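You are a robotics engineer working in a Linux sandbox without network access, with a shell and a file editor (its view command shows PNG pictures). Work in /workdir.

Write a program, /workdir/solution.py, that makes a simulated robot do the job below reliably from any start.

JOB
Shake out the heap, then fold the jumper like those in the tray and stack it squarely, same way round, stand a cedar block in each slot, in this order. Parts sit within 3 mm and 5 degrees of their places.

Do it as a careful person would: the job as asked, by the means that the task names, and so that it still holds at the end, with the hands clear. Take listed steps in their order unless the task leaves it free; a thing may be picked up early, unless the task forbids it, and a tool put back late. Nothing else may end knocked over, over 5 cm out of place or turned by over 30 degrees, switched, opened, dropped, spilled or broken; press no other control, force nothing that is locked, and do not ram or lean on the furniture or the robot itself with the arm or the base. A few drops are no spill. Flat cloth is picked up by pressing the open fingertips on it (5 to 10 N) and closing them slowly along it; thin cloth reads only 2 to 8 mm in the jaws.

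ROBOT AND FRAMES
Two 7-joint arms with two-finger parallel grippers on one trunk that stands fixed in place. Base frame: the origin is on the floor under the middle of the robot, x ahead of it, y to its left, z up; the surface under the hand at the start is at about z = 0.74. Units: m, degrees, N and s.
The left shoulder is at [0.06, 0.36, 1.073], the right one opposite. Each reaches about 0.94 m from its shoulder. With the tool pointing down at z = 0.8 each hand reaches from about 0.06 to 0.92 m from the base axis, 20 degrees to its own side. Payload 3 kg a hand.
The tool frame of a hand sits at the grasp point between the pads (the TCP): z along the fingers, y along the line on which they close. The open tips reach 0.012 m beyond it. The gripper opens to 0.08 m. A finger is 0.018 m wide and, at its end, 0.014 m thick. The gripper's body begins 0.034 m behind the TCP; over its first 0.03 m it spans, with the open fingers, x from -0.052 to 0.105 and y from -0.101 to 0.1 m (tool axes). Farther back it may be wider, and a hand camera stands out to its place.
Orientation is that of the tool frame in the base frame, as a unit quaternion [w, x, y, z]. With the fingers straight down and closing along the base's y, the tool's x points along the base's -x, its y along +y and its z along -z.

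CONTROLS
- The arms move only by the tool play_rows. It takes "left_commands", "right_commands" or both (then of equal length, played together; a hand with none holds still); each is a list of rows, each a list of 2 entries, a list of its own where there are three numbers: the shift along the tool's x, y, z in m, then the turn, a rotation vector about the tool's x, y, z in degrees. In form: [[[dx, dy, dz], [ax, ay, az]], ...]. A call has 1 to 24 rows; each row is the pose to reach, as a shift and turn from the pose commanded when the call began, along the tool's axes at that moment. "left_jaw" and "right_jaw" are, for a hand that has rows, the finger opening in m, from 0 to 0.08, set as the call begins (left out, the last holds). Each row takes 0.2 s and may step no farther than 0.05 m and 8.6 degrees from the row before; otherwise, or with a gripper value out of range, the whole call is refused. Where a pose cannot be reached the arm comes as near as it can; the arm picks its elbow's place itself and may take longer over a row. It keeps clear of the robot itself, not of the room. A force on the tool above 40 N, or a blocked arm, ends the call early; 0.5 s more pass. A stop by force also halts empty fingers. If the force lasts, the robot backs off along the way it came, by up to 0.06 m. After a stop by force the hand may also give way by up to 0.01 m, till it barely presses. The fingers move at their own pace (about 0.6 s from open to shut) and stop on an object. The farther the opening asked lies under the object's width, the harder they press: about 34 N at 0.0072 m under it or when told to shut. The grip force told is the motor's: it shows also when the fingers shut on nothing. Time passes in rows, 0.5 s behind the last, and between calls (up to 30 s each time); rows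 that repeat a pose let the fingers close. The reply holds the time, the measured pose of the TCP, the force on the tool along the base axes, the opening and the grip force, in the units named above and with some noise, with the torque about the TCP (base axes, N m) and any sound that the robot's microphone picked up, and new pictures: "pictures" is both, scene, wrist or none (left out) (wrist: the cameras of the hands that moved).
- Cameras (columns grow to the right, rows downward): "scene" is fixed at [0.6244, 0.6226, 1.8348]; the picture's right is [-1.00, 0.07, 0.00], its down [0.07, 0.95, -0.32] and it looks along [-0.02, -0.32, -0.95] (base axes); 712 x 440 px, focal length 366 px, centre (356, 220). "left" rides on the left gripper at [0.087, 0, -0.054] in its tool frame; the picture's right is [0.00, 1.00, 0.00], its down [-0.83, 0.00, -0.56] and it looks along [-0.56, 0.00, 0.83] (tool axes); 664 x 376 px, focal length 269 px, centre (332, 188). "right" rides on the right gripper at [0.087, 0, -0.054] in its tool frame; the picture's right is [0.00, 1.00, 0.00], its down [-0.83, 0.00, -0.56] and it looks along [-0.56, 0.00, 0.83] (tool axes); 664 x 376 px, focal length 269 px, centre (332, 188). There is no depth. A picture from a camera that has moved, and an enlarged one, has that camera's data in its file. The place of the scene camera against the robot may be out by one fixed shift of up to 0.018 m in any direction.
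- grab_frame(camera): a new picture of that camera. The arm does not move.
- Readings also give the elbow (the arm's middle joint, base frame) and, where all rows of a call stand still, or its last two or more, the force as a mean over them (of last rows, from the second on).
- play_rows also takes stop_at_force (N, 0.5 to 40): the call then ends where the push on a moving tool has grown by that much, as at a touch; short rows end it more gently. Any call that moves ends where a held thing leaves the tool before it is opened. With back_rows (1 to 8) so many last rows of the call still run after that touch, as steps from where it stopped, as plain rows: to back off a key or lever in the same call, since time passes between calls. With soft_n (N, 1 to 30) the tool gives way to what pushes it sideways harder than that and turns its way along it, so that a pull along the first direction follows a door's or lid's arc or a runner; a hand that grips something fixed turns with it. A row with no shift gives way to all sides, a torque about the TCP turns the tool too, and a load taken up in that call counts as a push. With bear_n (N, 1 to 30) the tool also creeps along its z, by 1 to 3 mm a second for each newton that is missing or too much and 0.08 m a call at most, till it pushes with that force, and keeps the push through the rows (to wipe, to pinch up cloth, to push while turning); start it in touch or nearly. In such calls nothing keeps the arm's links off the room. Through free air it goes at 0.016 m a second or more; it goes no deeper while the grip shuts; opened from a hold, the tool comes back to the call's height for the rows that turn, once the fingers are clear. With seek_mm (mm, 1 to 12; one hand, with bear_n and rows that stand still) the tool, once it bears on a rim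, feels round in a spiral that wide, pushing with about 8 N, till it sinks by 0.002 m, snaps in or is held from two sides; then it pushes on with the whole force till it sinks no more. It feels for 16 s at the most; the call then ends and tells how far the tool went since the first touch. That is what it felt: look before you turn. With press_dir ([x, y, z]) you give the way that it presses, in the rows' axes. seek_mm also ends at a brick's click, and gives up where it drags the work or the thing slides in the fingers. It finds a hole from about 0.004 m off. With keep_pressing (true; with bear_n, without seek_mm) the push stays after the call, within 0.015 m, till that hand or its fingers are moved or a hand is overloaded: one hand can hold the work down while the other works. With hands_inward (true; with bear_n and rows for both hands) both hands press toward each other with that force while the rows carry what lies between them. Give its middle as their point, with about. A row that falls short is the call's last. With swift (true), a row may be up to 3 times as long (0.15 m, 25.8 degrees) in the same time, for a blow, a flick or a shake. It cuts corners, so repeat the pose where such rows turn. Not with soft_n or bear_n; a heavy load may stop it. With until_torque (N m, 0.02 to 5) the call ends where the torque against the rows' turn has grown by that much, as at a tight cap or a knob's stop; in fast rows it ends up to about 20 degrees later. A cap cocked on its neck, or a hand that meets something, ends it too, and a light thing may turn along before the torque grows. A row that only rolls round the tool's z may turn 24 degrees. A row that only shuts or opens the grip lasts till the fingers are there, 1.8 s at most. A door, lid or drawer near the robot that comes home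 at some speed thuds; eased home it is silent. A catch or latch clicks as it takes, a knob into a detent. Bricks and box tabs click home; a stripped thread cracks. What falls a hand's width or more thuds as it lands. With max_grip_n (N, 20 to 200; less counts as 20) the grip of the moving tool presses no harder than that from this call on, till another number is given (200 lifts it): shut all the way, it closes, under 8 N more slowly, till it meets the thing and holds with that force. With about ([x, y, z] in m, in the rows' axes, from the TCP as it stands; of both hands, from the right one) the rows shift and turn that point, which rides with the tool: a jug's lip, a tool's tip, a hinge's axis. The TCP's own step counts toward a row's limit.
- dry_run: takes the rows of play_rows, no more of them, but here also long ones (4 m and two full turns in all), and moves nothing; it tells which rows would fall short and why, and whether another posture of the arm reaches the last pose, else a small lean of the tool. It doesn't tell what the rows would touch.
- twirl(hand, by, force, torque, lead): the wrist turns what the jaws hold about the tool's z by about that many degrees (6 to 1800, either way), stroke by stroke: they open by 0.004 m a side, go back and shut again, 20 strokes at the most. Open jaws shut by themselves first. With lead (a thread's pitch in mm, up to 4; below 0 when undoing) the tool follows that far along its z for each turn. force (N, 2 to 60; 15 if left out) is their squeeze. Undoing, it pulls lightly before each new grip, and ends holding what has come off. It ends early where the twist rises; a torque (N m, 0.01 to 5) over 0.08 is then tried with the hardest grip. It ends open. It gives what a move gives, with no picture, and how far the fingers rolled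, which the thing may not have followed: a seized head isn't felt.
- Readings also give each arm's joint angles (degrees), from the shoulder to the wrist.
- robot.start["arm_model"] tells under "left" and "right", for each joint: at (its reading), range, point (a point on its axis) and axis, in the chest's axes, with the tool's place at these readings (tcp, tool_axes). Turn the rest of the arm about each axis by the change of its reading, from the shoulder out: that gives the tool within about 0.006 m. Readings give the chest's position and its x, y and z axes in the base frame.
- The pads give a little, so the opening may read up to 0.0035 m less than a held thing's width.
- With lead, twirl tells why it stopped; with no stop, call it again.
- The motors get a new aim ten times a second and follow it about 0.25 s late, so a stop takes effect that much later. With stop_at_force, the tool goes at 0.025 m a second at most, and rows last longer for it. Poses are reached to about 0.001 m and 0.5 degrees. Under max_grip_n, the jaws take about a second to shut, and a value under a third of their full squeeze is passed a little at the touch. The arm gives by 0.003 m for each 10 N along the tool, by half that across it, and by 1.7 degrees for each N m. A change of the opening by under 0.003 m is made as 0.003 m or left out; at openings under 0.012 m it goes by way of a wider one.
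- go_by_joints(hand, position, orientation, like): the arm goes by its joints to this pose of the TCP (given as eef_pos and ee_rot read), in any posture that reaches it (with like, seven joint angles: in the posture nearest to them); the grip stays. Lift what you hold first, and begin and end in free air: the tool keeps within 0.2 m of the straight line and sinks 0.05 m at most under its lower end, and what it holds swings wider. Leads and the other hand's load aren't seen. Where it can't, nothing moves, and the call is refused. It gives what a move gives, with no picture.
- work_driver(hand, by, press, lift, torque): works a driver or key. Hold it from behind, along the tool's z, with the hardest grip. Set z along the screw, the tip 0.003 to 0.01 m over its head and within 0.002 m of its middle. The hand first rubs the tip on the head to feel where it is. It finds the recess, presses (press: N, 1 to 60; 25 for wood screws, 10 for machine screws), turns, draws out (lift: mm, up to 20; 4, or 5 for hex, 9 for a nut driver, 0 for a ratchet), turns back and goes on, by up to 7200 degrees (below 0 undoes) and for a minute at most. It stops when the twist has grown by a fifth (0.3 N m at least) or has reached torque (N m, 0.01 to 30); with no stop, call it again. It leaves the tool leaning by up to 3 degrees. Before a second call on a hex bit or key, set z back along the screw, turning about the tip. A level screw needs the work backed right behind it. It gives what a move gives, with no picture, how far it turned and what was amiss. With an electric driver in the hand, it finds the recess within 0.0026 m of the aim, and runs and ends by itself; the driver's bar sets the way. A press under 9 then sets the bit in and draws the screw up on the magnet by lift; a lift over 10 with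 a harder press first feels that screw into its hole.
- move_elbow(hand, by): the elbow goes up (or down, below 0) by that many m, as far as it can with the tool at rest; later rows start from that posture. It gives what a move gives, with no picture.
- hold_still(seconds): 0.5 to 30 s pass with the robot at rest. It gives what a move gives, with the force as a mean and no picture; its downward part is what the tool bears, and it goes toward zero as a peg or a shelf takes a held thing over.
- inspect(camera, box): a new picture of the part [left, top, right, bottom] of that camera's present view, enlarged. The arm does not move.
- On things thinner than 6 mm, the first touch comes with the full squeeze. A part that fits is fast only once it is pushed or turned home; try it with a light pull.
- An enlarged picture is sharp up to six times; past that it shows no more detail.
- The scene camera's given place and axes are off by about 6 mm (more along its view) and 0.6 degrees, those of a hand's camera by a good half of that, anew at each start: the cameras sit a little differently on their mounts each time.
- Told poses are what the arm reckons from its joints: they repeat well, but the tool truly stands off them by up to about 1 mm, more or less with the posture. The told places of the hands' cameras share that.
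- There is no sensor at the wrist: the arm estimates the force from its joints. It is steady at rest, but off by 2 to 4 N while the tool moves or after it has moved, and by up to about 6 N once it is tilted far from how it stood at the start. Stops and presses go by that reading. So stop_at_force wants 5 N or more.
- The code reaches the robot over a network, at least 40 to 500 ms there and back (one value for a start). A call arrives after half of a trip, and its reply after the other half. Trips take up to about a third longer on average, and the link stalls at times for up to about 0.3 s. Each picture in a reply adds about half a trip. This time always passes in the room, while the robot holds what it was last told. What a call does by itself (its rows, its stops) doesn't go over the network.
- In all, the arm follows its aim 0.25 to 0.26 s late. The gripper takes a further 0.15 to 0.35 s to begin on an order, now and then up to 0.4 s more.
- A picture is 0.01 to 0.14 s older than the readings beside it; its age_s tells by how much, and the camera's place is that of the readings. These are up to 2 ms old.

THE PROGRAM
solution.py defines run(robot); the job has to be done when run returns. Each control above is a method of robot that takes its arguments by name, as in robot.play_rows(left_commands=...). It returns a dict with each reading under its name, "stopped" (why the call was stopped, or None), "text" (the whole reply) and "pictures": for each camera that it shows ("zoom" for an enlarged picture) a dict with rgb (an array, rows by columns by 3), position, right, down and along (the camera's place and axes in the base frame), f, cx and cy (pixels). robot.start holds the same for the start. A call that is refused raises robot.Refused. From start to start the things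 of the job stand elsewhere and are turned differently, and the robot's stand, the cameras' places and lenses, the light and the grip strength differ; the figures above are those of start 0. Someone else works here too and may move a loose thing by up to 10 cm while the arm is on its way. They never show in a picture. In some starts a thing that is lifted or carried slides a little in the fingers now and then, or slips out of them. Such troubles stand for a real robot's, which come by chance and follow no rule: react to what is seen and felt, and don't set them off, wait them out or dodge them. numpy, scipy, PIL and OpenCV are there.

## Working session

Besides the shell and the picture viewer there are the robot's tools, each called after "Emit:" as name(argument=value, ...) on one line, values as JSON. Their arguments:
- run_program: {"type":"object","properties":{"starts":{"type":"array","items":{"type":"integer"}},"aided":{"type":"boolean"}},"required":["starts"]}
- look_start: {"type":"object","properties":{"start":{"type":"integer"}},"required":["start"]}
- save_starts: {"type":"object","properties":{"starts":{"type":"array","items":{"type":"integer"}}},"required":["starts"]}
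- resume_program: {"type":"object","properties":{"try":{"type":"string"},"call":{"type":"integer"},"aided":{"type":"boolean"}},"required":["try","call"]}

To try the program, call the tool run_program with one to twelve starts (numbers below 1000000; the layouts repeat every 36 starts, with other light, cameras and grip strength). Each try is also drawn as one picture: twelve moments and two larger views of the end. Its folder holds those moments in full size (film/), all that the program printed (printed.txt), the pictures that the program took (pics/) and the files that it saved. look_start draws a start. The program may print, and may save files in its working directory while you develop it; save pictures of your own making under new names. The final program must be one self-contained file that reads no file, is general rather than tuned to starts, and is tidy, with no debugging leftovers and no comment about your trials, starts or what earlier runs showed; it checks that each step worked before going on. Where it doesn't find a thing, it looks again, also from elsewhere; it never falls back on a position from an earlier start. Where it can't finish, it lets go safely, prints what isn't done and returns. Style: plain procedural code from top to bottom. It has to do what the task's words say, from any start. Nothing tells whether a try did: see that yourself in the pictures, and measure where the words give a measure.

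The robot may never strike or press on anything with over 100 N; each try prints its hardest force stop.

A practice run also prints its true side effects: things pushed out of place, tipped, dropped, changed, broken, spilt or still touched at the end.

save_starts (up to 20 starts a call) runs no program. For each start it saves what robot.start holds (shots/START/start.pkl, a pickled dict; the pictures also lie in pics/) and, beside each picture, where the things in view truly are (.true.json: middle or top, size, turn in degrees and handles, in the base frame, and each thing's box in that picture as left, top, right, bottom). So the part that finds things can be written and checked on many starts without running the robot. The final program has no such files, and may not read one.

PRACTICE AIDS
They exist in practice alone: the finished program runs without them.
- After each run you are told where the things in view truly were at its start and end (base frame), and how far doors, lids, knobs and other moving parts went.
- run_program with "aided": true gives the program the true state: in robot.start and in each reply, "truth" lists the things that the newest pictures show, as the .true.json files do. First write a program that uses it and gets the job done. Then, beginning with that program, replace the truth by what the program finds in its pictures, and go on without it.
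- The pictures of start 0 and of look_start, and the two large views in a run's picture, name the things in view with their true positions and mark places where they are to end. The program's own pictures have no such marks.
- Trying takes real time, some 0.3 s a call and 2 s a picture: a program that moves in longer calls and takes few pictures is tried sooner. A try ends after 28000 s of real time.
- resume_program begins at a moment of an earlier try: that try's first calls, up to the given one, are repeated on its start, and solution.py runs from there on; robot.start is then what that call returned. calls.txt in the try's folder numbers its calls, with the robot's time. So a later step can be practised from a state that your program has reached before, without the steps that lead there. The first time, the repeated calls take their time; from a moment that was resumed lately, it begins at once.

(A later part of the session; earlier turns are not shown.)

Emit:
run_program(starts=[21,28,20,0,34,13,2,1,9,17,18,30], aided=true)

```text
start 21: the program ran to its end; ended at 255 s after 92 calls; force stops 0; side effects: none; picture: runs/012_start21/film.png
truly, at the start (base frame, m): blue jumper middle [0.683, 0.062, 0.766], its own corners (two of the hem, then the upper outer ends) [[0.712, -0.027, 0.742], [0.575, 0.131, 0.744], [0.659, 0.11, 0.744], [0.733, 0.083, 0.741]], the middle of its top edge [0.632, 0.025, 0.742], 19% lying open; cedar block middle [0.61, -0.666, 0.773], turned -90.0 degrees; cedar block middle [0.674, -0.666, 0.773], turned -90.0 degrees; cedar block middle [0.61, -0.734, 0.773], turned -90.0 degrees; cedar block middle [0.674, -0.734, 0.773], turned -90.0 degrees; folded jumper middle [0.356, -0.708, 0.786], turned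 -89.0 degrees; folded jumper middle [0.353, -0.709, 0.761], turned -91.0 degrees; woollens tray middle [0.382, -0.71, 0.755], turned -90.0 degrees
truly, at the end (base frame, m): blue jumper middle [0.683, 0.062, 0.766], its own corners (two of the hem, then the upper outer ends) [[0.712, -0.027, 0.742], [0.575, 0.131, 0.744], [0.659, 0.11, 0.744], [0.733, 0.083, 0.741]], the middle of its top edge [0.632, 0.025, 0.742], 19% lying open; cedar block middle [0.525, -0.683, 0.773], turned 91.0 degrees; cedar block middle [0.526, -0.791, 0.773], turned 91.0 degrees; cedar block middle [0.524, -0.629, 0.773], turned 91.0 degrees; cedar block middle [0.524, -0.738, 0.773], turned 91.0 degrees; folded jumper middle [0.363, -0.709, 0.786], turned -90.0 degrees; folded jumper middle [0.36, -0.711, 0.761], turned -91.0 degrees; woollens tray middle [0.389, -0.711, 0.755], turned -90.0 degrees; cedar block board middle [0.642, -0.7, 0.746], turned -90.0 degrees
t 254.5 real 307

start 28: the program ran to its end; ended at 212 s after 101 calls; force stops 0; side effects: none; picture: runs/012_start28/film.png
truly, at the start (base frame, m): blue jumper middle [0.689, 0.27, 0.766], its own corners (two of the hem, then the upper outer ends) [[0.701, 0.178, 0.742], [0.597, 0.359, 0.744], [0.676, 0.321, 0.744], [0.742, 0.281, 0.741]], the middle of its top edge [0.632, 0.244, 0.742], 19% lying open; cedar block middle [0.608, -0.481, 0.773], turned -97.0 degrees; cedar block middle [0.675, -0.464, 0.773], turned -93.0 degrees; cedar block middle [0.608, -0.529, 0.773], turned -93.0 degrees; cedar block middle [0.672, -0.532, 0.773], turned -93.0 degrees; folded jumper middle [0.356, -0.508, 0.786], turned -89.0 degrees; folded jumper middle [0.353, -0.509, 0.761], turned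 -91.0 degrees; woollens tray middle [0.382, -0.51, 0.755], turned -90.0 degrees
truly, at the end (base frame, m): blue jumper middle [0.689, 0.27, 0.766], its own corners (two of the hem, then the upper outer ends) [[0.701, 0.178, 0.742], [0.597, 0.359, 0.744], [0.676, 0.321, 0.744], [0.742, 0.281, 0.741]], the middle of its top edge [0.632, 0.244, 0.742], 19% lying open; cedar block middle [0.518, -0.43, 0.773], turned -90.0 degrees; cedar block middle [0.52, -0.591, 0.773], turned -90.0 degrees; cedar block middle [0.518, -0.483, 0.773], turned -90.0 degrees; cedar block middle [0.519, -0.537, 0.773], turned 90.0 degrees; folded jumper middle [0.357, -0.51, 0.786], turned -89.0 degrees; folded jumper middle [0.354, -0.511, 0.761], turned -91.0 degrees; woollens tray middle [0.383, -0.511, 0.755], turned -90.0 degrees; cedar block board middle [0.642, -0.497, 0.746], turned -93.0 degrees
t 212.1 real 233

start 20: the program ran to its end; ended at 160 s after 75 calls; force stops 0; side effects: none; picture: runs/012_start20/film.png
truly, at the start (base frame, m): blue jumper middle [0.728, 0.232, 0.766], its own corners (two of the hem, then the upper outer ends) [[0.764, 0.147, 0.742], [0.615, 0.294, 0.744], [0.701, 0.279, 0.744], [0.776, 0.258, 0.741]], the middle of its top edge [0.68, 0.193, 0.742], 19% lying open; cedar block middle [0.61, -0.416, 0.773], turned -90.0 degrees; cedar block middle [0.674, -0.416, 0.773], turned -90.0 degrees; cedar block middle [0.61, -0.484, 0.773], turned -90.0 degrees; cedar block middle [0.652, -0.49, 0.773], turned 107.0 degrees; folded jumper middle [0.356, -0.458, 0.786], turned -89.0 degrees; woollens tray middle [0.382, -0.46, 0.755], turned -90.0 degrees; folded jumper middle [0.353, -0.459, 0.761], turned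 -91.0 degrees; cedar block board middle [0.642, -0.45, 0.746], turned -90.0 degrees
truly, at the end (base frame, m): blue jumper middle [0.728, 0.232, 0.766], its own corners (two of the hem, then the upper outer ends) [[0.764, 0.147, 0.742], [0.615, 0.294, 0.744], [0.701, 0.279, 0.744], [0.776, 0.258, 0.741]], the middle of its top edge [0.68, 0.193, 0.742], 19% lying open; cedar block middle [0.519, -0.486, 0.773], turned -89.0 degrees; cedar block middle [0.519, -0.54, 0.773], turned -90.0 degrees; cedar block middle [0.519, -0.378, 0.773], turned 91.0 degrees; cedar block middle [0.518, -0.432, 0.773], turned -89.0 degrees; folded jumper middle [0.356, -0.458, 0.786], turned -89.0 degrees; folded jumper middle [0.353, -0.459, 0.761], turned -91.0 degrees; woollens tray middle [0.382, -0.46, 0.755], turned -90.0 degrees; cedar block board middle [0.642, -0.45, 0.746], turned -90.0 degrees
t 159.9 real 176

start 0: the program ran to its end; ended at 151 s after 75 calls; force stops 0; side effects: none; picture: runs/012_start0/film.png
truly, at the start (base frame, m): blue jumper middle [0.727, 0.697, 0.767], its own corners (two of the hem, then the upper outer ends) [[0.707, 0.607, 0.742], [0.67, 0.812, 0.744], [0.732, 0.75, 0.744], [0.781, 0.69, 0.741]], the middle of its top edge [0.665, 0.693, 0.742], 19% lying open; cedar block middle [0.681, -0.026, 0.773], turned -12.0 degrees; cedar block middle [0.724, -0.016, 0.773], turned -90.0 degrees; cedar block middle [0.66, -0.084, 0.773], turned -90.0 degrees; cedar block middle [0.73, -0.072, 0.773], turned -151.0 degrees; folded jumper middle [0.406, -0.058, 0.786], turned -89.0 degrees; woollens tray middle [0.432, -0.06, 0.755], turned -90.0 degrees; folded jumper middle [0.403, -0.059, 0.761], turned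 -91.0 degrees; cedar block board middle [0.692, -0.05, 0.746], turned -90.0 degrees
truly, at the end (base frame, m): blue jumper middle [0.727, 0.697, 0.767], its own corners (two of the hem, then the upper outer ends) [[0.707, 0.607, 0.742], [0.67, 0.812, 0.744], [0.732, 0.75, 0.744], [0.781, 0.69, 0.741]], the middle of its top edge [0.665, 0.693, 0.742], 19% lying open; cedar block middle [0.567, 0.021, 0.773], turned 91.0 degrees; cedar block middle [0.568, -0.033, 0.773], turned -89.0 degrees; cedar block middle [0.568, -0.14, 0.773], turned -90.0 degrees; cedar block middle [0.567, -0.086, 0.773], turned -89.0 degrees; folded jumper middle [0.406, -0.058, 0.786], turned -89.0 degrees; folded jumper middle [0.403, -0.059, 0.761], turned -91.0 degrees; woollens tray middle [0.432, -0.059, 0.755], turned -90.0 degrees
t 151.1 real 180

start 34: the program ran to its end; ended at 166 s after 75 calls; force stops 0; side effects: none; picture: runs/012_start34/film.png
truly, at the start (base frame, m): blue jumper middle [0.794, 0.602, 0.766], its own corners (two of the hem, then the upper outer ends) [[0.795, 0.509, 0.742], [0.713, 0.701, 0.744], [0.787, 0.655, 0.744], [0.848, 0.607, 0.741]], the middle of its top edge [0.735, 0.583, 0.742], 19% lying open; cedar block middle [0.66, -0.116, 0.773], turned -90.0 degrees; cedar block middle [0.724, -0.116, 0.773], turned -90.0 degrees; cedar block middle [0.682, -0.18, 0.773], turned -116.0 degrees; cedar block middle [0.724, -0.184, 0.773], turned -90.0 degrees; cedar block board middle [0.692, -0.15, 0.746], turned -90.0 degrees; woollens tray middle [0.432, -0.16, 0.755], turned -90.0 degrees; folded jumper middle [0.406, -0.158, 0.786], turned -89.0 degrees; folded jumper middle [0.403, -0.159, 0.761], turned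 -91.0 degrees; towel middle [0.761, -0.512, 0.76], its own corners [[0.815, -0.598, 0.741], [0.81, -0.5, 0.741], [0.722, -0.445, 0.741], [0.694, -0.516, 0.741]], 17% lying open
truly, at the end (base frame, m): blue jumper middle [0.794, 0.602, 0.766], its own corners (two of the hem, then the upper outer ends) [[0.795, 0.509, 0.742], [0.713, 0.701, 0.744], [0.787, 0.655, 0.744], [0.848, 0.607, 0.741]], the middle of its top edge [0.735, 0.583, 0.742], 19% lying open; cedar block middle [0.568, -0.186, 0.773], turned -89.0 degrees; cedar block middle [0.568, -0.079, 0.773], turned -90.0 degrees; cedar block middle [0.568, -0.239, 0.773], turned -90.0 degrees; cedar block middle [0.568, -0.133, 0.773], turned -89.0 degrees; folded jumper middle [0.406, -0.158, 0.786], turned -89.0 degrees; folded jumper middle [0.403, -0.159, 0.761], turned -91.0 degrees; woollens tray middle [0.432, -0.16, 0.755], turned -90.0 degrees
t 165.5 real 189

start 13: the program ran to its end; ended at 172 s after 75 calls; force stops 0; side effects: none; picture: runs/012_start13/film.png
truly, at the start (base frame, m): blue jumper middle [0.782, 0.411, 0.766], its own corners (two of the hem, then the upper outer ends) [[0.764, 0.32, 0.742], [0.723, 0.525, 0.744], [0.786, 0.464, 0.744], [0.837, 0.405, 0.741]], the middle of its top edge [0.72, 0.405, 0.742], 19% lying open; cedar block middle [0.76, -0.316, 0.773], turned -90.0 degrees; cedar block middle [0.824, -0.316, 0.773], turned -90.0 degrees; cedar block middle [0.76, -0.384, 0.773], turned -90.0 degrees; cedar block middle [0.824, -0.384, 0.773], turned -90.0 degrees; folded jumper middle [0.506, -0.358, 0.786], turned -89.0 degrees; folded jumper middle [0.503, -0.359, 0.761], turned -91.0 degrees; woollens tray middle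 [0.532, -0.36, 0.755], turned -90.0 degrees; cedar block board middle [0.792, -0.35, 0.746], turned -90.0 degrees
truly, at the end (base frame, m): blue jumper middle [0.782, 0.411, 0.766], its own corners (two of the hem, then the upper outer ends) [[0.764, 0.32, 0.742], [0.723, 0.525, 0.744], [0.786, 0.464, 0.744], [0.837, 0.405, 0.741]], the middle of its top edge [0.72, 0.405, 0.742], 19% lying open; cedar block middle [0.667, -0.386, 0.773], turned -90.0 degrees; cedar block middle [0.668, -0.441, 0.773], turned -90.0 degrees; cedar block middle [0.667, -0.28, 0.773], turned -90.0 degrees; cedar block middle [0.668, -0.334, 0.773], turned -90.0 degrees; folded jumper middle [0.505, -0.358, 0.786], turned -89.0 degrees; folded jumper middle [0.503, -0.359, 0.761], turned -91.0 degrees; woollens tray middle [0.532, -0.36, 0.755], turned -90.0 degrees
t 172.1 real 199

start 2: the program ran to its end; ended at 188 s after 78 calls; force stops 0; side effects: none; picture: runs/012_start2/film.png
truly, at the start (base frame, m): blue jumper middle [0.747, 0.297, 0.766], its own corners (two of the hem, then the upper outer ends) [[0.776, 0.209, 0.742], [0.639, 0.366, 0.744], [0.723, 0.345, 0.744], [0.797, 0.319, 0.741]], the middle of its top edge [0.696, 0.261, 0.742], 19% lying open; cedar block middle [0.677, -0.438, 0.773], turned 142.0 degrees; cedar block middle [0.723, -0.419, 0.773], turned -92.0 degrees; cedar block middle [0.657, -0.485, 0.773], turned -92.0 degrees; cedar block middle [0.721, -0.487, 0.773], turned -92.0 degrees; folded jumper middle [0.406, -0.458, 0.786], turned -89.0 degrees; woollens tray middle [0.432, -0.46, 0.755], turned -90.0 degrees; folded jumper middle [0.403, -0.459, 0.761], turned -91.0 degrees; cedar block board middle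 [0.69, -0.452, 0.746], turned -92.0 degrees
truly, at the end (base frame, m): blue jumper middle [0.747, 0.297, 0.766], its own corners (two of the hem, then the upper outer ends) [[0.776, 0.209, 0.742], [0.639, 0.366, 0.744], [0.723, 0.345, 0.744], [0.797, 0.319, 0.741]], the middle of its top edge [0.696, 0.261, 0.742], 19% lying open; cedar block middle [0.571, -0.486, 0.773], turned -90.0 degrees; cedar block middle [0.571, -0.54, 0.773], turned -90.0 degrees; cedar block middle [0.571, -0.431, 0.773], turned 89.0 degrees; cedar block middle [0.57, -0.377, 0.773], turned 90.0 degrees; folded jumper middle [0.409, -0.457, 0.786], turned -90.0 degrees; folded jumper middle [0.406, -0.458, 0.761], turned -91.0 degrees; woollens tray middle [0.434, -0.458, 0.755], turned -90.0 degrees
t 187.6 real 237

start 1: the program ran to its end; ended at 292 s after 139 calls; force stops 2, the hardest at 40 N; side effects: none; picture: runs/012_start1/film.png
truly, at the start (base frame, m): blue jumper middle [0.815, 0.338, 0.766], its own corners (two of the hem, then the upper outer ends) [[0.815, 0.245, 0.742], [0.734, 0.438, 0.744], [0.808, 0.391, 0.744], [0.869, 0.343, 0.741]], the middle of its top edge [0.755, 0.32, 0.742], 19% lying open; cedar block middle [0.71, -0.366, 0.773], turned -90.0 degrees; cedar block middle [0.727, -0.422, 0.773], turned 46.0 degrees; cedar block middle [0.682, -0.293, 0.751], turned 179.0 degrees; cedar block middle [0.774, -0.434, 0.773], turned -90.0 degrees; folded jumper middle [0.456, -0.408, 0.786], turned -89.0 degrees; folded jumper middle [0.453, -0.409, 0.761], turned -91.0 degrees; woollens tray middle [0.482, -0.41, 0.755], turned -90.0 degrees; cedar block board middle [0.742, -0.4, 0.746], turned -90.0 degrees
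truly, at the end (base frame, m): blue jumper middle [0.815, 0.338, 0.766], its own corners (two of the hem, then the upper outer ends) [[0.815, 0.245, 0.742], [0.734, 0.438, 0.744], [0.808, 0.391, 0.744], [0.869, 0.343, 0.741]], the middle of its top edge [0.755, 0.32, 0.742], 19% lying open; cedar block middle [0.631, -0.382, 0.773], turned -92.0 degrees; cedar block middle [0.629, -0.491, 0.773], turned 89.0 degrees; cedar block middle [0.682, -0.293, 0.751], turned 179.0 degrees; cedar block middle [0.63, -0.436, 0.773], turned -91.0 degrees; folded jumper middle [0.469, -0.405, 0.786], turned -91.0 degrees; woollens tray middle [0.495, -0.406, 0.755], turned -91.0 degrees; folded jumper middle [0.467, -0.406, 0.761], turned -92.0 degrees; cedar block board middle [0.742, -0.4, 0.746], turned -90.0 degrees
Traceback (most recent call last):
  File "solution.py", line 1435, in run
    stand_blocks()
    ~~~~~~~~~~~~^^
  File "solution.py", line 1379, in stand_blocks
    raise Trouble("%d slots are still empty" % len(empty))
<run_path>.Trouble: 1 slots are still empty

t 291.9 real 388

start 9: the program ran to its end; ended at 198 s after 99 calls; force stops 0; side effects: none; picture: runs/012_start9/film.png
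truly, at the start (base frame, m): blue jumper middle [0.706, 0.379, 0.766], its own corners (two of the hem, then the upper outer ends) [[0.716, 0.287, 0.742], [0.615, 0.47, 0.744], [0.693, 0.431, 0.744], [0.759, 0.39, 0.741]], the middle of its top edge [0.648, 0.355, 0.742], 19% lying open; cedar block middle [0.724, -0.399, 0.773], turned -170.0 degrees; cedar block middle [0.679, -0.327, 0.773], turned 159.0 degrees; cedar block middle [0.66, -0.384, 0.773], turned -90.0 degrees; cedar block middle [0.811, -0.406, 0.751], turned -91.0 degrees; folded jumper middle [0.406, -0.358, 0.786], turned -89.0 degrees; woollens tray middle [0.432, -0.36, 0.755], turned -90.0 degrees; cedar block board middle [0.692, -0.35, 0.746], turned -90.0 degrees; folded jumper middle [0.403, -0.359, 0.761], turned -91.0 degrees
truly, at the end (base frame, m): blue jumper middle [0.706, 0.379, 0.766], its own corners (two of the hem, then the upper outer ends) [[0.716, 0.287, 0.742], [0.615, 0.47, 0.744], [0.693, 0.431, 0.744], [0.759, 0.39, 0.741]], the middle of its top edge [0.648, 0.355, 0.742], 19% lying open; cedar block middle [0.57, -0.386, 0.773], turned -89.0 degrees; cedar block middle [0.569, -0.331, 0.773], turned -89.0 degrees; cedar block middle [0.57, -0.44, 0.773], turned -90.0 degrees; cedar block middle [0.568, -0.278, 0.773], turned -89.0 degrees; folded jumper middle [0.407, -0.358, 0.786], turned -89.0 degrees; folded jumper middle [0.404, -0.359, 0.761], turned -90.0 degrees; woollens tray middle [0.433, -0.36, 0.755], turned -90.0 degrees
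t 197.7 real 229

start 17: the program ran to its end; ended at 154 s after 65 calls; force stops 0; side effects: none; picture: runs/012_start17/film.png
truly, at the start (base frame, m): blue jumper middle [0.83, 0.41, 0.766], its own corners (two of the hem, then the upper outer ends) [[0.86, 0.322, 0.742], [0.721, 0.478, 0.744], [0.806, 0.457, 0.744], [0.879, 0.432, 0.741]], the middle of its top edge [0.779, 0.373, 0.742], 19% lying open; cedar block middle [0.729, -0.289, 0.773], turned 88.0 degrees; cedar block middle [0.774, -0.266, 0.773], turned -90.0 degrees; cedar block middle [0.819, -0.219, 0.765], turned 143.0 degrees; cedar block middle [0.75, -0.343, 0.773], turned -46.0 degrees; folded jumper middle [0.456, -0.308, 0.786], turned -89.0 degrees; woollens tray middle [0.482, -0.31, 0.755], turned -90.0 degrees; folded jumper middle [0.453, -0.309, 0.761], turned -91.0 degrees; cedar block board middle [0.742, -0.3, 0.746], turned -90.0 degrees
truly, at the end (base frame, m): blue jumper middle [0.83, 0.41, 0.766], its own corners (two of the hem, then the upper outer ends) [[0.86, 0.322, 0.742], [0.721, 0.478, 0.744], [0.806, 0.457, 0.744], [0.879, 0.432, 0.741]], the middle of its top edge [0.779, 0.373, 0.742], 19% lying open; cedar block middle [0.62, -0.285, 0.773], turned 91.0 degrees; cedar block middle [0.62, -0.392, 0.773], turned -90.0 degrees; cedar block middle [0.62, -0.338, 0.773], turned -91.0 degrees; cedar block middle [0.62, -0.231, 0.773], turned 92.0 degrees; folded jumper middle [0.459, -0.309, 0.786], turned -90.0 degrees; folded jumper middle [0.456, -0.311, 0.761], turned -91.0 degrees; woollens tray middle [0.484, -0.312, 0.755], turned -90.0 degrees
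t 153.8 real 194

start 18: the program ran to its end; ended at 204 s after 87 calls; force stops 0; side effects: none; picture: runs/012_start18/film.png
truly, at the start (base frame, m): blue jumper middle [0.769, 0.168, 0.766], its own corners (two of the hem, then the upper outer ends) [[0.764, 0.075, 0.742], [0.694, 0.272, 0.744], [0.765, 0.221, 0.744], [0.823, 0.17, 0.741]], the middle of its top edge [0.708, 0.153, 0.742], 18% lying open; cedar block middle [0.66, -0.516, 0.773], turned -90.0 degrees; cedar block middle [0.724, -0.516, 0.773], turned -90.0 degrees; cedar block middle [0.676, -0.583, 0.773], turned -7.0 degrees; cedar block middle [0.724, -0.584, 0.773], turned -90.0 degrees; folded jumper middle [0.406, -0.558, 0.786], turned -89.0 degrees; folded jumper middle [0.403, -0.559, 0.761], turned -91.0 degrees; woollens tray middle [0.432, -0.56, 0.755], turned -90.0 degrees
truly, at the end (base frame, m): blue jumper middle [0.769, 0.168, 0.766], its own corners (two of the hem, then the upper outer ends) [[0.764, 0.075, 0.742], [0.694, 0.272, 0.744], [0.765, 0.221, 0.744], [0.823, 0.17, 0.741]], the middle of its top edge [0.708, 0.153, 0.742], 18% lying open; cedar block middle [0.574, -0.64, 0.773], turned 92.0 degrees; cedar block middle [0.573, -0.585, 0.773], turned 92.0 degrees; cedar block middle [0.571, -0.477, 0.773], turned 92.0 degrees; cedar block middle [0.573, -0.531, 0.773], turned 92.0 degrees; folded jumper middle [0.412, -0.56, 0.786], turned -89.0 degrees; folded jumper middle [0.408, -0.561, 0.761], turned -90.0 degrees; woollens tray middle [0.437, -0.561, 0.755], turned -89.0 degrees
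t 204.2 real 264

start 30: the program ran to its end; ended at 331 s after 141 calls; force stops 0; side effects: wl tray was pushed out of place; picture: runs/012_start30/film.png
truly, at the start (base frame, m): blue jumper middle [0.781, 0.185, 0.766], its own corners (two of the hem, then the upper outer ends) [[0.769, 0.093, 0.742], [0.715, 0.295, 0.744], [0.781, 0.239, 0.744], [0.835, 0.183, 0.741]], the middle of its top edge [0.719, 0.175, 0.742], 19% lying open; cedar block middle [0.66, -0.516, 0.773], turned -90.0 degrees; cedar block middle [0.724, -0.516, 0.773], turned -90.0 degrees; cedar block middle [0.646, -0.566, 0.773], turned 64.0 degrees; cedar block middle [0.724, -0.584, 0.773], turned -90.0 degrees; folded jumper middle [0.406, -0.558, 0.786], turned -89.0 degrees; folded jumper middle [0.403, -0.559, 0.761], turned -91.0 degrees; woollens tray middle [0.432, -0.56, 0.755], turned -90.0 degrees; cedar block board middle [0.692, -0.55, 0.746], turned -90.0 degrees
truly, at the end (base frame, m): blue jumper middle [0.781, 0.185, 0.766], its own corners (two of the hem, then the upper outer ends) [[0.769, 0.093, 0.742], [0.715, 0.295, 0.744], [0.781, 0.239, 0.744], [0.835, 0.183, 0.741]], the middle of its top edge [0.719, 0.175, 0.742], 19% lying open; cedar block middle [0.66, -0.516, 0.773], turned -90.0 degrees; cedar block middle [0.568, -0.435, 0.773], turned 90.0 degrees; cedar block middle [0.646, -0.565, 0.773], turned 61.0 degrees; cedar block middle [0.567, -0.489, 0.773], turned 90.0 degrees; folded jumper middle [0.405, -0.407, 0.786], turned -89.0 degrees; woollens tray middle [0.431, -0.409, 0.755], turned -90.0 degrees; folded jumper middle [0.402, -0.408, 0.761], turned -91.0 degrees; cedar block board middle [0.692, -0.55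, 0.746], turned -90.0 degrees
Traceback (most recent call last):
  File "solution.py", line 1435, in run
    stand_blocks()
    ~~~~~~~~~~~~^^
  File "solution.py", line 1379, in stand_blocks
    raise Trouble("%d slots are still empty" % len(empty))
<run_path>.Trouble: 2 slots are still empty

t 331.3 real 388
```

```bash
cd /workdir && for s in 1 30; do echo == $s; grep -v "^ *[0-9.]* \(slots\|hover\|hold\|check\|in\|pile\|tray\)" runs/012_start$s/log.txt | cut -c1-420 | head -24; done; grep -h "SHORT\|STOP" runs/012_start*/trace.txt | cut -c1-330 | head -20; grep -h "overhang\|attempt" runs/012_start*/log.txt | cut -c1-200
```

```text
== 1
  29.5 blocks [{place: [0.6816, -0.2933, 89.1381], z: 0.7539, size: [0.05, 0.034, 0.022], share: 0.9394}, {place: [0.7101, -0.3653, 1.6813], z: 0.7720, size: [0.022, 0.034, 0.05], share: 0.9815}, {place: [0.7276, -0.4211, -43.7918], z: 0.7717, size: [0.022, 0.034, 0.05], share: 1.0000}, {place: [0.7748, -0.4327, 1.4789], z: 0.7732, size: [0.022, 0.034, 0.05], share: 1.0000}]
  34.9 pick {place: [0.7276, -0.4211, -43.7918], z: 0.7717, size: [0.022, 0.034, 0.05], share: 1.0000} {place: [0.7268, -0.4207, -42.8733], z: 0.7715, size: [0.022, 0.034, 0.05], share: 0.8406} [0.7276, -0.4211, 0.7917, 136.2082, 0.0, 0.0] 0.0340
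  64.5 seek
  74.6 pick {place: [0.7748, -0.4327, 1.4789], z: 0.7732, size: [0.022, 0.034, 0.05], share: 1.0000} {place: [0.7733, -0.4328, 1.6573], z: 0.7720, size: [0.022, 0.034, 0.05], share: 1.0000} [0.7748, -0.4327, 0.7932, 181.4789, 0.0, 0.0] 0.0340
  95.4 pick {place: [0.7101, -0.3653, 1.6813], z: 0.7720, size: [0.022, 0.034, 0.05], share: 0.9815} {place: [0.7093, -0.3651, 1.0991], z: 0.7720, size: [0.022, 0.034, 0.05], share: 1.0000} [0.7101, -0.3653, 0.792, 181.6813, 0.0, 0.0] 0.0340
 119.6 pick {place: [0.6816, -0.2933, 89.1381], z: 0.7539, size: [0.05, 0.034, 0.022], share: 0.9394} {place: [0.6819, -0.2927, 89.3389], z: 0.7515, size: [0.05, 0.034, 0.022], share: 0.9873} [0.6816, -0.2933, 0.7599, -90.8619, 0.0, 0.0] 0.0340
 122.0 trouble a finger met something beside the block
 134.9 blocks [{place: [0.6819, -0.2943, 89.7094], z: 0.7538, size: [0.05, 0.034, 0.022], share: 0.9545}]
 138.8 pick {place: [0.6819, -0.2943, 89.7094], z: 0.7538, size: [0.05, 0.034, 0.022], share: 0.9545} {place: [0.6817, -0.2909, 88.7528], z: 0.7508, size: [0.05, 0.034, 0.022], share: 0.9211} [0.6819, -0.2943, 0.7598, 89.7094, 0.0, 0.0] 0.0340
 141.2 trouble a finger met something beside the block
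 148.7 blocks [{place: [0.6814, -0.2928, 88.8681], z: 0.7527, size: [0.05, 0.034, 0.022], share: 0.9697}]
 152.4 pick {place: [0.6814, -0.2928, 88.8681], z: 0.7527, size: [0.05, 0.034, 0.022], share: 0.9697} {place: [0.6816, -0.2905, 88.9472], z: 0.7497, size: [0.05, 0.034, 0.022], share: 1.0000} [0.6814, -0.2928, 0.7587, 88.8681, 0.0, 0.0] 0.0340
 154.9 trouble a finger met something beside the block
 162.4 blocks [{place: [0.6817, -0.2933, 89.2701], z: 0.7537, size: [0.05, 0.034, 0.022], share: 0.9697}]
 166.1 pick {place: [0.6817, -0.2933, 89.2701], z: 0.7537, size: [0.05, 0.034, 0.022], share: 0.9697} {place: [0.6819, -0.2908, 88.9125], z: 0.7506, size: [0.05, 0.034, 0.022], share: 0.8052} [0.6817, -0.2933, 0.7597, 89.2701, 0.0, 0.0] 0.0340
 168.6 trouble a finger met something beside the block
 176.0 blocks [{place: [0.6819, -0.2935, 88.4617], z: 0.7547, size: [0.05, 0.034, 0.022], share: 1.0000}]
 179.7 pick {place: [0.6819, -0.2935, 88.4617], z: 0.7547, size: [0.05, 0.034, 0.022], share: 1.0000} {place: [0.6818, -0.2912, 88.8704], z: 0.7513, size: [0.05, 0.034, 0.022], share: 0.8267} [0.6819, -0.2935, 0.7607, 88.4617, 0.0, 0.0] 0.0340
 182.2 trouble a finger met something beside the block
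 189.8 blocks [{place: [0.6815, -0.2932, 89.1284], z: 0.7533, size: [0.05, 0.034, 0.022], share: 0.9848}]
 193.5 pick {place: [0.6815, -0.2932, 89.1284], z: 0.7533, size: [0.05, 0.034, 0.022], share: 0.9848} {place: [0.6819, -0.2911, 89.0016], z: 0.7502, size: [0.05, 0.034, 0.022], share: 1.0000} [0.6815, -0.2932, 0.7593, 89.1284, 0.0, 0.0] 0.0340
 195.9 trouble a finger met something beside the block
 203.4 blocks [{place: [0.6814, -0.2937, 89.2058], z: 0.7535, size: [0.05, 0.034, 0.022], share: 0.9394}]
 207.2 pick {place: [0.6814, -0.2937, 89.2058], z: 0.7535, size: [0.05, 0.034, 0.022], share: 0.9394} {place: [0.6817, -0.2909, 89.0589], z: 0.7502, size: [0.05, 0.034, 0.022], share: 1.0000} [0.6814, -0.2937, 0.7595, 89.2058, 0.0, 0.0] 0.0340
== 30
  43.3 blocks [{place: [0.7262, -0.5158, 181.8021], z: 0.7715, size: [0.022, 0.034, 0.05], share: 0.9474}, {place: [0.6616, -0.5172, 4.0947], z: 0.7713, size: [0.022, 0.034, 0.05], share: 0.8929}, {place: [0.7269, -0.5838, 1.8382], z: 0.7720, size: [0.022, 0.034, 0.05], share: 0.9661}, {place: [0.6475, -0.5677, -24.575], z: 0.7699, size: [0.022, 0.034, 0.05], share: 0.9153}]
  48.3 pick {place: [0.7269, -0.5838, 1.8382], z: 0.7720, size: [0.022, 0.034, 0.05], share: 0.9661} {place: [0.725, -0.5837, 1.244], z: 0.7720, size: [0.022, 0.034, 0.05], share: 0.9452} [0.7269, -0.5838, 0.792, 1.8382, 0.0, 0.0] 0.0340
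  73.9 pick {place: [0.7262, -0.5158, 181.8021], z: 0.7715, size: [0.022, 0.034, 0.05], share: 0.9474} {place: [0.725, -0.516, 181.5293], z: 0.7718, size: [0.022, 0.034, 0.05], share: 0.9722} [0.7262, -0.5158, 0.7915, 1.8021, 0.0, 0.0] 0.0340
  92.7 seek
 103.0 pick {place: [0.6616, -0.5172, 4.0947], z: 0.7713, size: [0.022, 0.034, 0.05], share: 0.8929} {place: [0.661, -0.516, 1.2546], z: 0.7716, size: [0.022, 0.034, 0.05], share: 1.0000} [0.6616, -0.5172, 0.7913, 4.0947, 0.0, 0.0] 0.0340
 105.6 trouble a finger met something beside the block
 115.3 blocks [{place: [0.6615, -0.5171, 2.758], z: 0.7712, size: [0.022, 0.034, 0.05], share: 0.9286}, {place: [0.6474, -0.5677, -25.2479], z: 0.7701, size: [0.022, 0.034, 0.05], share: 0.9322}]
 119.9 pick {place: [0.6615, -0.5171, 2.758], z: 0.7712, size: [0.022, 0.034, 0.05], share: 0.9286} {place: [0.6614, -0.5159, 1.0758], z: 0.7716, size: [0.022, 0.034, 0.05], share: 1.0000} [0.6615, -0.5171, 0.7912, 2.758, 0.0, 0.0] 0.0340
 122.5 trouble a finger met something beside the block
 132.5 blocks [{place: [0.6476, -0.5674, -24.8992], z: 0.7703, size: [0.022, 0.034, 0.05], share: 0.9492}, {place: [0.6615, -0.5171, 2.865], z: 0.7718, size: [0.022, 0.034, 0.05], share: 0.9107}]
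 137.1 pick {place: [0.6615, -0.5171, 2.865], z: 0.7718, size: [0.022, 0.034, 0.05], share: 0.9107} {place: [0.6613, -0.5159, 1.4774], z: 0.7718, size: [0.022, 0.034, 0.05], share: 1.0000} [0.6615, -0.5171, 0.7918, 2.865, 0.0, 0.0] 0.0340
 139.8 trouble a finger met something beside the block
 149.6 blocks [{place: [0.6613, -0.5172, 3.5149], z: 0.7713, size: [0.022, 0.034, 0.05], share: 0.9649}, {place: [0.6474, -0.5678, -25.2265], z: 0.7700, size: [0.022, 0.034, 0.05], share: 0.8983}]
 154.1 pick {place: [0.6613, -0.5172, 3.5149], z: 0.7713, size: [0.022, 0.034, 0.05], share: 0.9649} {place: [0.6613, -0.5159, 1.1957], z: 0.7717, size: [0.022, 0.034, 0.05], share: 1.0000} [0.6613, -0.5172, 0.7913, 3.5149, 0.0, 0.0] 0.0340
 156.7 trouble a finger met something beside the block
 166.8 blocks [{place: [0.6615, -0.517, 3.3403], z: 0.7711, size: [0.022, 0.034, 0.05], share: 0.9643}, {place: [0.6476, -0.5673, -24.9136], z: 0.7700, size: [0.022, 0.034, 0.05], share: 0.9492}]
 171.4 pick {place: [0.6615, -0.517, 3.3403], z: 0.7711, size: [0.022, 0.034, 0.05], share: 0.9643} {place: [0.6613, -0.5158, 1.494], z: 0.7716, size: [0.022, 0.034, 0.05], share: 1.0000} [0.6615, -0.517, 0.7911, 3.3403, 0.0, 0.0] 0.0340
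 173.8 trouble a finger met something beside the block
 183.7 blocks [{place: [0.6616, -0.5169, 2.3526], z: 0.7717, size: [0.022, 0.034, 0.05], share: 0.9286}, {place: [0.6476, -0.567, -25.5487], z: 0.7705, size: [0.022, 0.034, 0.05], share: 0.9661}]
 188.1 pick {place: [0.6616, -0.5169, 2.3526], z: 0.7717, size: [0.022, 0.034, 0.05], share: 0.9286} {place: [0.6613, -0.516, 1.7028], z: 0.7720, size: [0.022, 0.034, 0.05], share: 0.9859} [0.6616, -0.5169, 0.7917, 2.3526, 0.0, 0.0] 0.0340
 190.8 trouble a finger met something beside the block
 200.5 blocks [{place: [0.6613, -0.5173, 3.1879], z: 0.7717, size: [0.022, 0.034, 0.05], share: 0.9649}, {place: [0.6474, -0.5675, -25.001], z: 0.7702, size: [0.022, 0.034, 0.05], share: 0.9322}]
 204.9 pick {place: [0.6613, -0.5173, 3.1879], z: 0.7717, size: [0.022, 0.034, 0.05], share: 0.9649} {place: [0.6615, -0.516, 1.5995], z: 0.7716, size: [0.022, 0.034, 0.05], share: 1.0000} [0.6613, -0.5173, 0.7917, 3.1879, 0.0, 0.0] 0.0340
 207.4 trouble a finger met something beside the block
 31   75.2 move<insert_block<stand_blocks n1 {'stop_at_force': 8} | r [0.567, -0.139, 0.792, 180, 1, 0] F[0.3, -0.5, 1.7] w0.0334 q[24, 29, 0, 126, 0, 24, -156] STOP stopped in row 1 (right hand): the force on the tool changed by as much as was asked; the commanded pose now l 
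 44   97.2 move<insert_block<stand_blocks n1 {'stop_at_force': 8} | r [0.567, -0.086, 0.792, 181, 0, 0] F[0.4, -0.6, 1.2] w0.0334 q[17, 32, 10, 120, -11, 28, -144] STOP stopped in row 1 (right hand): the force on the tool changed by as much as was asked; the commanded pose now l 
 57  119.2 move<insert_block<stand_blocks n1 {'stop_at_force': 8} | r [0.567, -0.032, 0.792, 181, 0, 0] F[0.0, 1.2, 0.5] w0.0334 q[31, 35, 2, 114, -4, 31, -145] STOP stopped in row 1 (right hand): the force on the tool changed by as much as was asked; the commanded pose now l 
 70  142.0 move<insert_block<stand_blocks n1 {'stop_at_force': 8} | r [0.566, 0.022, 0.791, 181, 0, 0] F[0.9, 1.1, 1.0] w0.0336 q[18, 41, 20, 106, -22, 36, -130] STOP stopped in row 1 (right hand): the force on the tool changed by as much as was asked; the commanded pose now l 
 20   46.2 move<insert_block<stand_blocks n1 {'stop_at_force': 8} | r [0.618, -0.489, 0.811, 180, 1, 0] F[-0.1, 0.5, -0.1] w0.0335 q[-21, 29, 7, 122, -7, 29, -189] STOP stopped in row 1 (right hand): the force on the tool changed by as much as was asked; the commanded pose now l 
 34   85.8 move<insert_block<stand_blocks n1 {'stop_at_force': 8} | r [0.621, -0.436, 0.793, 180, 0, 0] F[0.0, -0.7, 2.0] w0.0333 q[-9, 30, 1, 123, -2, 26, -187] STOP stopped in row 1 (right hand): the force on the tool changed by as much as was asked; the commanded pose now l 
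 47  106.6 move<insert_block<stand_blocks n1 {'stop_at_force': 8} | r [0.619, -0.382, 0.792, 181, 1, 0] F[-0.8, -0.3, 3.1] w0.0335 q[-4, 30, 2, 125, -2, 25, -182] STOP stopped in row 1 (right hand): the force on the tool changed by as much as was asked; the commanded pose now l 
 55  122.0 move<grip_block<pick_block n1 {'stop_at_force': 8} | r [0.682, -0.294, 0.783, -91, 0, 0] F[0.4, -1.2, 1.0] w0.0458 q[7, 38, -1, 109, 1, 33, 96] STOP stopped in row 1 (right hand): the force on the tool changed by as much as was asked; the commanded pose now l 
 63  141.2 move<grip_block<pick_block n1 {'stop_at_force': 8} | r [0.682, -0.292, 0.783, 90, 0, 0] F[0.5, -1.6, 1.1] w0.0458 q[5, 39, 1, 109, -1, 33, -83] STOP stopped in row 1 (right hand): the force on the tool changed by as much as was asked; the commanded pose now l 
 70  154.9 move<grip_block<pick_block n1 {'stop_at_force': 8} | r [0.682, -0.291, 0.783, 89, 0, 0] F[-0.1, 0.0, 1.7] w0.0461 q[5, 39, 1, 108, -2, 33, -82] STOP stopped in row 1 (right hand): the force on the tool changed by as much as was asked; the commanded pose now l 
 77  168.6 move<grip_block<pick_block n1 {'stop_at_force': 8} | r [0.682, -0.292, 0.783, 89, 0, 0] F[0.3, -0.2, 1.7] w0.0456 q[5, 38, 1, 109, -1, 33, -83] STOP stopped in row 1 (right hand): the force on the tool changed by as much as was asked; the commanded pose now l 
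 84  182.2 move<grip_block<pick_block n1 {'stop_at_force': 8} | r [0.682, -0.292, 0.783, 89, 0, 0] F[-1.0, -0.4, 0.8] w0.0456 q[5, 38, 1, 109, -2, 33, -81] STOP stopped in row 1 (right hand): the force on the tool changed by as much as was asked; the commanded pose now l 
 91  195.9 move<grip_block<pick_block n1 {'stop_at_force': 8} | r [0.682, -0.293, 0.783, 89, 0, 0] F[-0.3, -0.1, 1.9] w0.0456 q[5, 39, 1, 109, -2, 33, -82] STOP stopped in row 1 (right hand): the force on the tool changed by as much as was asked; the commanded pose now l 
 97  208.3 move<grip_block<pick_block n1 {'right_jaw': 0.046} | r [0.681, -0.293, 0.783, 89, 0, 0] F[0.6, -0.5, 0.3] w0.0475 q[5, 38, 1, 109, -1, 33, -82] STOP stopped in row 1 (right hand): the force on the tool passed its limit at 40 N (the readings are from after the 
104  222.0 move<grip_block<pick_block n1 {'stop_at_force': 8} | r [0.682, -0.292, 0.783, 89, 0, 0] F[1.3, 0.2, 1.0] w0.0456 q[5, 39, 1, 109, -2, 33, -82] STOP stopped in row 1 (right hand): the force on the tool changed by as much as was asked; the commanded pose now l 
111  235.6 move<grip_block<pick_block n1 {'stop_at_force': 8} | r [0.682, -0.292, 0.783, 89, 0, 0] F[0.7, -1.9, 2.7] w0.0459 q[5, 39, 1, 109, -2, 33, -81] STOP stopped in row 1 (right hand): the force on the tool changed by as much as was asked; the commanded pose now l 
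118  249.2 move<grip_block<pick_block n1 {'stop_at_force': 8} | r [0.682, -0.292, 0.783, 88, 0, 0] F[-0.3, 0.0, 1.5] w0.0463 q[5, 38, 2, 109, -1, 32, -82] STOP stopped in row 1 (right hand): the force on the tool changed by as much as was asked; the commanded pose now l 
125  262.8 move<grip_block<pick_block n1 {'stop_at_force': 8} | r [0.682, -0.292, 0.783, 89, 0, 0] F[0.1, -0.5, 0.3] w0.0455 q[4, 39, 2, 109, -2, 33, -82] STOP stopped in row 1 (right hand): the force on the tool changed by as much as was asked; the commanded pose now l 
131  275.3 move<grip_block<pick_block n1 {'right_jaw': 0.046} | r [0.681, -0.293, 0.783, 89, 0, 0] F[0.5, 0.1, 0.8] w0.0564 q[4, 38, 2, 109, -2, 33, -82] STOP stopped in row 1 (right hand): the force on the tool passed its limit at 40 N (the readings are from after the 
138  288.9 move<grip_block<pick_block n1 {'stop_at_force': 8} | r [0.682, -0.292, 0.783, 90, 0, 0] F[0.1, -1.9, 0.7] w0.0463 q[6, 38, 1, 109, -1, 33, -83] STOP stopped in row 1 (right hand): the force on the tool changed by as much as was asked; the commanded pose now l 
  48.4 overhang [-0.01, -0.012, -0.01, -0.012]
  55.2 overhang [-0.012, -0.012, -0.01, -0.012]
  51.0 overhang [-0.01, -0.0128, -0.01, -0.012]
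  48.4 overhang [-0.01, -0.011, -0.0088, -0.0112]
  76.2 overhang [-0.012, -0.012, -0.01, -0.012]
  62.3 overhang [-0.012, -0.012, -0.01, -0.012]
  53.9 overhang [-0.012, -0.012, -0.008, -0.012]
```

```bash
cd /workdir && grep -c seek runs/012_start*/log.txt | tr '\n' ' '; echo; for s in 1 30 2 18; do echo == $s; grep -B3 -A2 "seek" runs/012_start$s/log.txt | grep -v pick | cut -c1-200; done; grep -h "hold" runs/012_start*/log.txt | awk '{$1="";print}' | head -50 | tr '\n' ';'; echo; grep -h "seek_mm" runs/012_start*/trace.txt | cut -c1-330
```

```text
runs/012_start0/log.txt:0 runs/012_start1/log.txt:1 runs/012_start13/log.txt:0 runs/012_start17/log.txt:1 runs/012_start18/log.txt:1 runs/012_start2/log.txt:3 runs/012_start20/log.txt:0 runs/012_start21/log.txt:2 runs/012_start28/log.txt:0 runs/012_start30/log.txt:1 runs/012_start34/log.txt:0 runs/012_start9/log.txt:0 
== 1
  44.3 hold [0.0008, -0.0004, 0.0181, -1.4409] 0.9789 0.0335
  44.3 hover [0.4817, -0.4099, 0.3683] 97
  64.5 seek
  64.5 in [0.0042, -0.0024, 0.0004, 0.5485, -0.527, 0.3418]
  69.6 slots [0.4847, -0.4097, 0.4722] 167 [[0.9600, [0.0, 0.0006], 0.7860], [0.1800, [-0.0004, -0.0102], 0.7845], [0.0000, [0.0, 0.0], 0.7840], [0.2500, [0.0198, 0.003], 0.7850]]
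== 30
  86.9 hold [0.0031, 0.0021, 0.0184, -1.0122] 1.0000 0.0333
  86.9 hover [0.4322, -0.412, 0.7797] 93
  92.7 seek
  92.7 in [0.0013, -0.0004, 0.0001, -0.2068, -0.6666, -0.3558]
  97.8 slots [0.4321, -0.4095, 0.5899] 113 [[1.0000, [-0.0006, 0.0001], 0.7842], [0.9400, [0.0002, -0.0003], 0.7851], [0.2000, [-0.0005, -0.0189], 0.7841], [0.0000, [-0.0, -0.0], 0.7840]]
== 2
  78.0 hold [-0.0066, -0.001, 0.022, 0.6371] 0.7889 0.0333
  78.0 hover [0.4338, -0.4611, 0.4969] 76
  83.8 seek
  83.8 in [-0.0055, 0.0008, -0.0032, -0.3824, 0.1786, 0.1197]
  88.7 slots [0.4339, -0.4595, 0.1388] 140 [[0.8700, [-0.0001, 0.0008], 0.7843], [0.2000, [0.0003, -0.0107], 0.7845], [0.0000, [0.0, -0.0], 0.7840], [0.0000, [0.0, -0.0], 0.7840]]
 104.5 hold [0.0049, 0.0003, 0.0197, -0.1986] 0.9474 0.0335
 104.5 hover [0.4347, -0.4617, 0.6589] 78
 109.9 seek
 109.9 in [0.0002, 0.0004, 0.0002, -1.2319, 0.1451, -0.004]
 114.6 slots [0.434, -0.4593, 0.1708] 125 [[0.7000, [-0.0002, 0.0009], 0.7838], [0.9300, [-0.0007, 0.0005], 0.7843], [0.0900, [-0.0002, -0.0174], 0.7841], [0.0000, [-0.0, -0.0], 0.7840]]
 132.7 hold [0.0039, 0.0007, 0.0175, -1.8635] 1.0000 0.0335
 132.7 hover [0.4352, -0.4611, 0.5979] 56
 153.6 seek
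 153.6 in [0.0038, 0.001, 0.0004, -1.2854, -1.1752, 0.091]
 158.6 slots [0.4359, -0.4578, 0.0789] 111 [[0.7400, [-0.0003, 0.0007], 0.7847], [0.9800, [-0.0003, 0.0001], 0.7854], [0.8400, [0.0001, -0.0012], 0.7856], [0.1600, [0.0005, -0.0132], 0.7834]]
== 18
  65.5 hold [0.0015, 0.0004, 0.0188, 0.6681] 0.7835 0.0335
  65.5 hover [0.4302, -0.4109, 0.632] 82
  86.0 seek
  86.0 in [0.0028, -0.0024, -0.0007, 0.9721, 0.8972, 0.0106]
  91.5 slots [0.4322, -0.4113, 1.17] 133 [[1.0000, [-0.0006, 0.0001], 0.7857], [0.1800, [-0.0022, -0.0106], 0.7845], [0.0000, [-0.0, -0.0], 0.7840], [0.0000, [-0.0, -0.0], 0.7840]]
 hold [0.0002, 0.0007, 0.0194, -0.8001] 0.9895 0.0334; hold [0.0012, 0.0005, 0.0181, -0.3848] 0.9789 0.0334; hold [0.0014, 0.0005, 0.0178, -0.4743] 0.9789 0.0334; hold [0.0017, 0.0005, 0.0177, 0.0757] 0.9570 0.0336; hold [0.0008, -0.0004, 0.0181, -1.4409] 0.9789 0.0335; hold [0.0001, -0.0007, 0.0195, -0.3834] 0.9894 0.0333; hold [0.0012, -0.0003, 0.0179, -0.4544] 1.0000 0.0335; hold [0.0055, 0.0009, 0.0158, -5.666] 0.8889 0.0335; hold [0.0, 0.0008, 0.0172, -2.3262] 0.9792 0.0335; hold [0.0021, 0.0008, 0.0177, -1.6925] 0.9792 0.0335; hold [0.0007, 0.0009, 0.0171, -1.3309] 0.9792 0.0335; hold [0.0004, 0.0012, 0.0234, 0.3147] 0.9368 0.0332; hold [0.0009, 0.0011, 0.0219, 0.2404] 0.8632 0.0336; hold [0.0002, 0.0011, 0.019, -0.4134] 0.9792 0.0336; hold [0.0009, 0.0008, 0.019, -0.2054] 0.9479 0.0336; hold [0.0015, 0.0004, 0.0188, 0.6681] 0.7835 0.0335; hold [-0.0005, 0.0004, 0.0187, -0.6723] 0.9896 0.0335; hold [-0.0006, 0.0002, 0.0195, 0.4531] 0.8646 0.0335; hold [0.0012, 0.0006, 0.0183, -0.2378] 0.9485 0.0336; hold [-0.0066, -0.001, 0.022, 0.6371] 0.7889 0.0333; hold [0.0049, 0.0003, 0.0197, -0.1986] 0.9474 0.0335; hold [0.0039, 0.0007, 0.0175, -1.8635] 1.0000 0.0335; hold [0.0037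, 0.0005, 0.0198, -0.2983] 1.0000 0.0333; hold [-0.0003, 0.0021, 0.0197, -1.014] 0.9583 0.0335; hold [0.0008, 0.0021, 0.0187, -0.8958] 0.9792 0.0335; hold [0.0012, 0.0017, 0.0191, -0.3001] 0.9583 0.0335; hold [0.0022, 0.0019, 0.0184, -1.0261] 0.9794 0.0335; hold [0.0006, 0.0, 0.0196, -0.9742] 0.8842 0.0333; hold [0.0001, -0.0003, 0.0191, -0.522] 0.9474 0.0333; hold [-0.0, -0.0, 0.02, -0.7326] 0.9579 0.0333; hold [-0.0, -0.0001, 0.0191, -1.2168] 0.9158 0.0333; hold [0.0012, 0.0005, 0.0187, -1.2317] 1.0000 0.0333; hold [0.0021, 0.0006, 0.0195, -0.7307] 0.9479 0.0333; hold [0.0014, 0.0006, 0.0219, 1.393] 0.8387 0.0333; hold [0.0003, 0.0007, 0.0195, 0.3317] 0.8723 0.0333; hold [0.0032, 0.0022, 0.0196, -0.4395] 0.8776 0.0333; hold [0.0031, 0.0021, 0.0184, -1.0122] 1.0000 0.0333; hold [-0.0008, 0.0012, 0.0184, -0.1037] 0.9894 0.0335; hold [-0.0002, 0.001, 0.0185, -0.0914] 1.0000 0.0335; hold [-0.0004, 0.0012, 0.02, 0.7246] 0.8602 0.0333; hold [-0.0006, 0.0015, 0.0179, 0.7242] 0.9247 0.0335; hold [-0.0008, 0.0, 0.0212, 1.7387] 0.8191 0.0336; hold [0.0016, 0.0009, 0.0186, -0.6235] 0.9792 0.0336; hold [0.0022, 0.0012, 0.0182, -1.1221] 0.9688 0.0336; hold [0.0004, 0.0009, 0.0223, 0.9042] 0.8229 0.0336;
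 21   64.5 insert_block<stand_blocks<run n3 {'bear_n': 8, 'seek_mm': 3} | r [0.621, -0.492, 0.792, 181, 1, 0] F[0.8, 6.1, 8.4] w0.0335 q[-23, 32, 9, 121, -9, 27, -188]  
 60  143.8 insert_block<stand_blocks<run n3 {'bear_n': 8, 'seek_mm': 3} | r [0.62, -0.231, 0.791, 182, 1, 0] F[1.1, 4.8, 3.7] w0.0334 q[-14, 35, 25, 120, -29, 30, -150]  
 28   86.0 insert_block<stand_blocks<run n3 {'bear_n': 8, 'seek_mm': 3} | r [0.568, -0.492, 0.791, 182, 0, 0] F[2.8, 2.7, 5.0] w0.0335 q[-44, 30, 26, 130, -30, 26, -175]  
 32   83.8 insert_block<stand_blocks<run n3 {'bear_n': 8, 'seek_mm': 3} | r [0.572, -0.54, 0.792, 180, 0, 0] F[0.1, -0.3, 0.2] w0.0333 q[-19, 28, 0, 127, 0, 25, -199] STOP stopped in row 3 (right hand): it sank and bears again, or is held from two sides; the commanded pose is now t 
 46  109.9 insert_block<stand_blocks<run n3 {'bear_n': 8, 'seek_mm': 3} | r [0.566, -0.486, 0.793, 179, 0, 0] F[1.0, 0.1, 0.8] w0.0333 q[-34, 27, 18, 132, -20, 24, -179] STOP stopped in row 3 (right hand): it sank and bears again, or is held from two sides; the commanded pose is now t 
 60  153.6 insert_block<stand_blocks<run n3 {'bear_n': 8, 'seek_mm': 3} | r [0.57, -0.431, 0.791, 179, 1, 0] F[-4.2, 2.5, 5.9] w0.0335 q[-38, 29, 27, 132, -31, 24, -165]  
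 40  114.5 insert_block<stand_blocks<run n3 {'bear_n': 8, 'seek_mm': 3} | r [0.519, -0.488, 0.793, 180, 0, 0] F[-0.5, -1.1, 0.5] w0.0333 q[-47, 24, 27, 140, -31, 21, -173] STOP stopped in row 3 (right hand): it sank and bears again, or is held from two sides; the commanded pose is now t 
 54  163.6 insert_block<stand_blocks<run n3 {'bear_n': 8, 'seek_mm': 3} | r [0.52, -0.436, 0.793, 181, 1, 0] F[5.0, 4.0, 8.6] w0.0333 q[-44, 24, 29, 141, -33, 20, -166]  
 41   92.7 insert_block<stand_blocks<run n3 {'bear_n': 8, 'seek_mm': 3} | r [0.566, -0.435, 0.792, 181, 0, 0] F[-0.4, 0.5, -0.2] w0.0333 q[-40, 28, 27, 133, -32, 25, -166] STOP stopped in row 3 (right hand): it sank and bears again, or is held from two sides; the commanded pose is now t 
```

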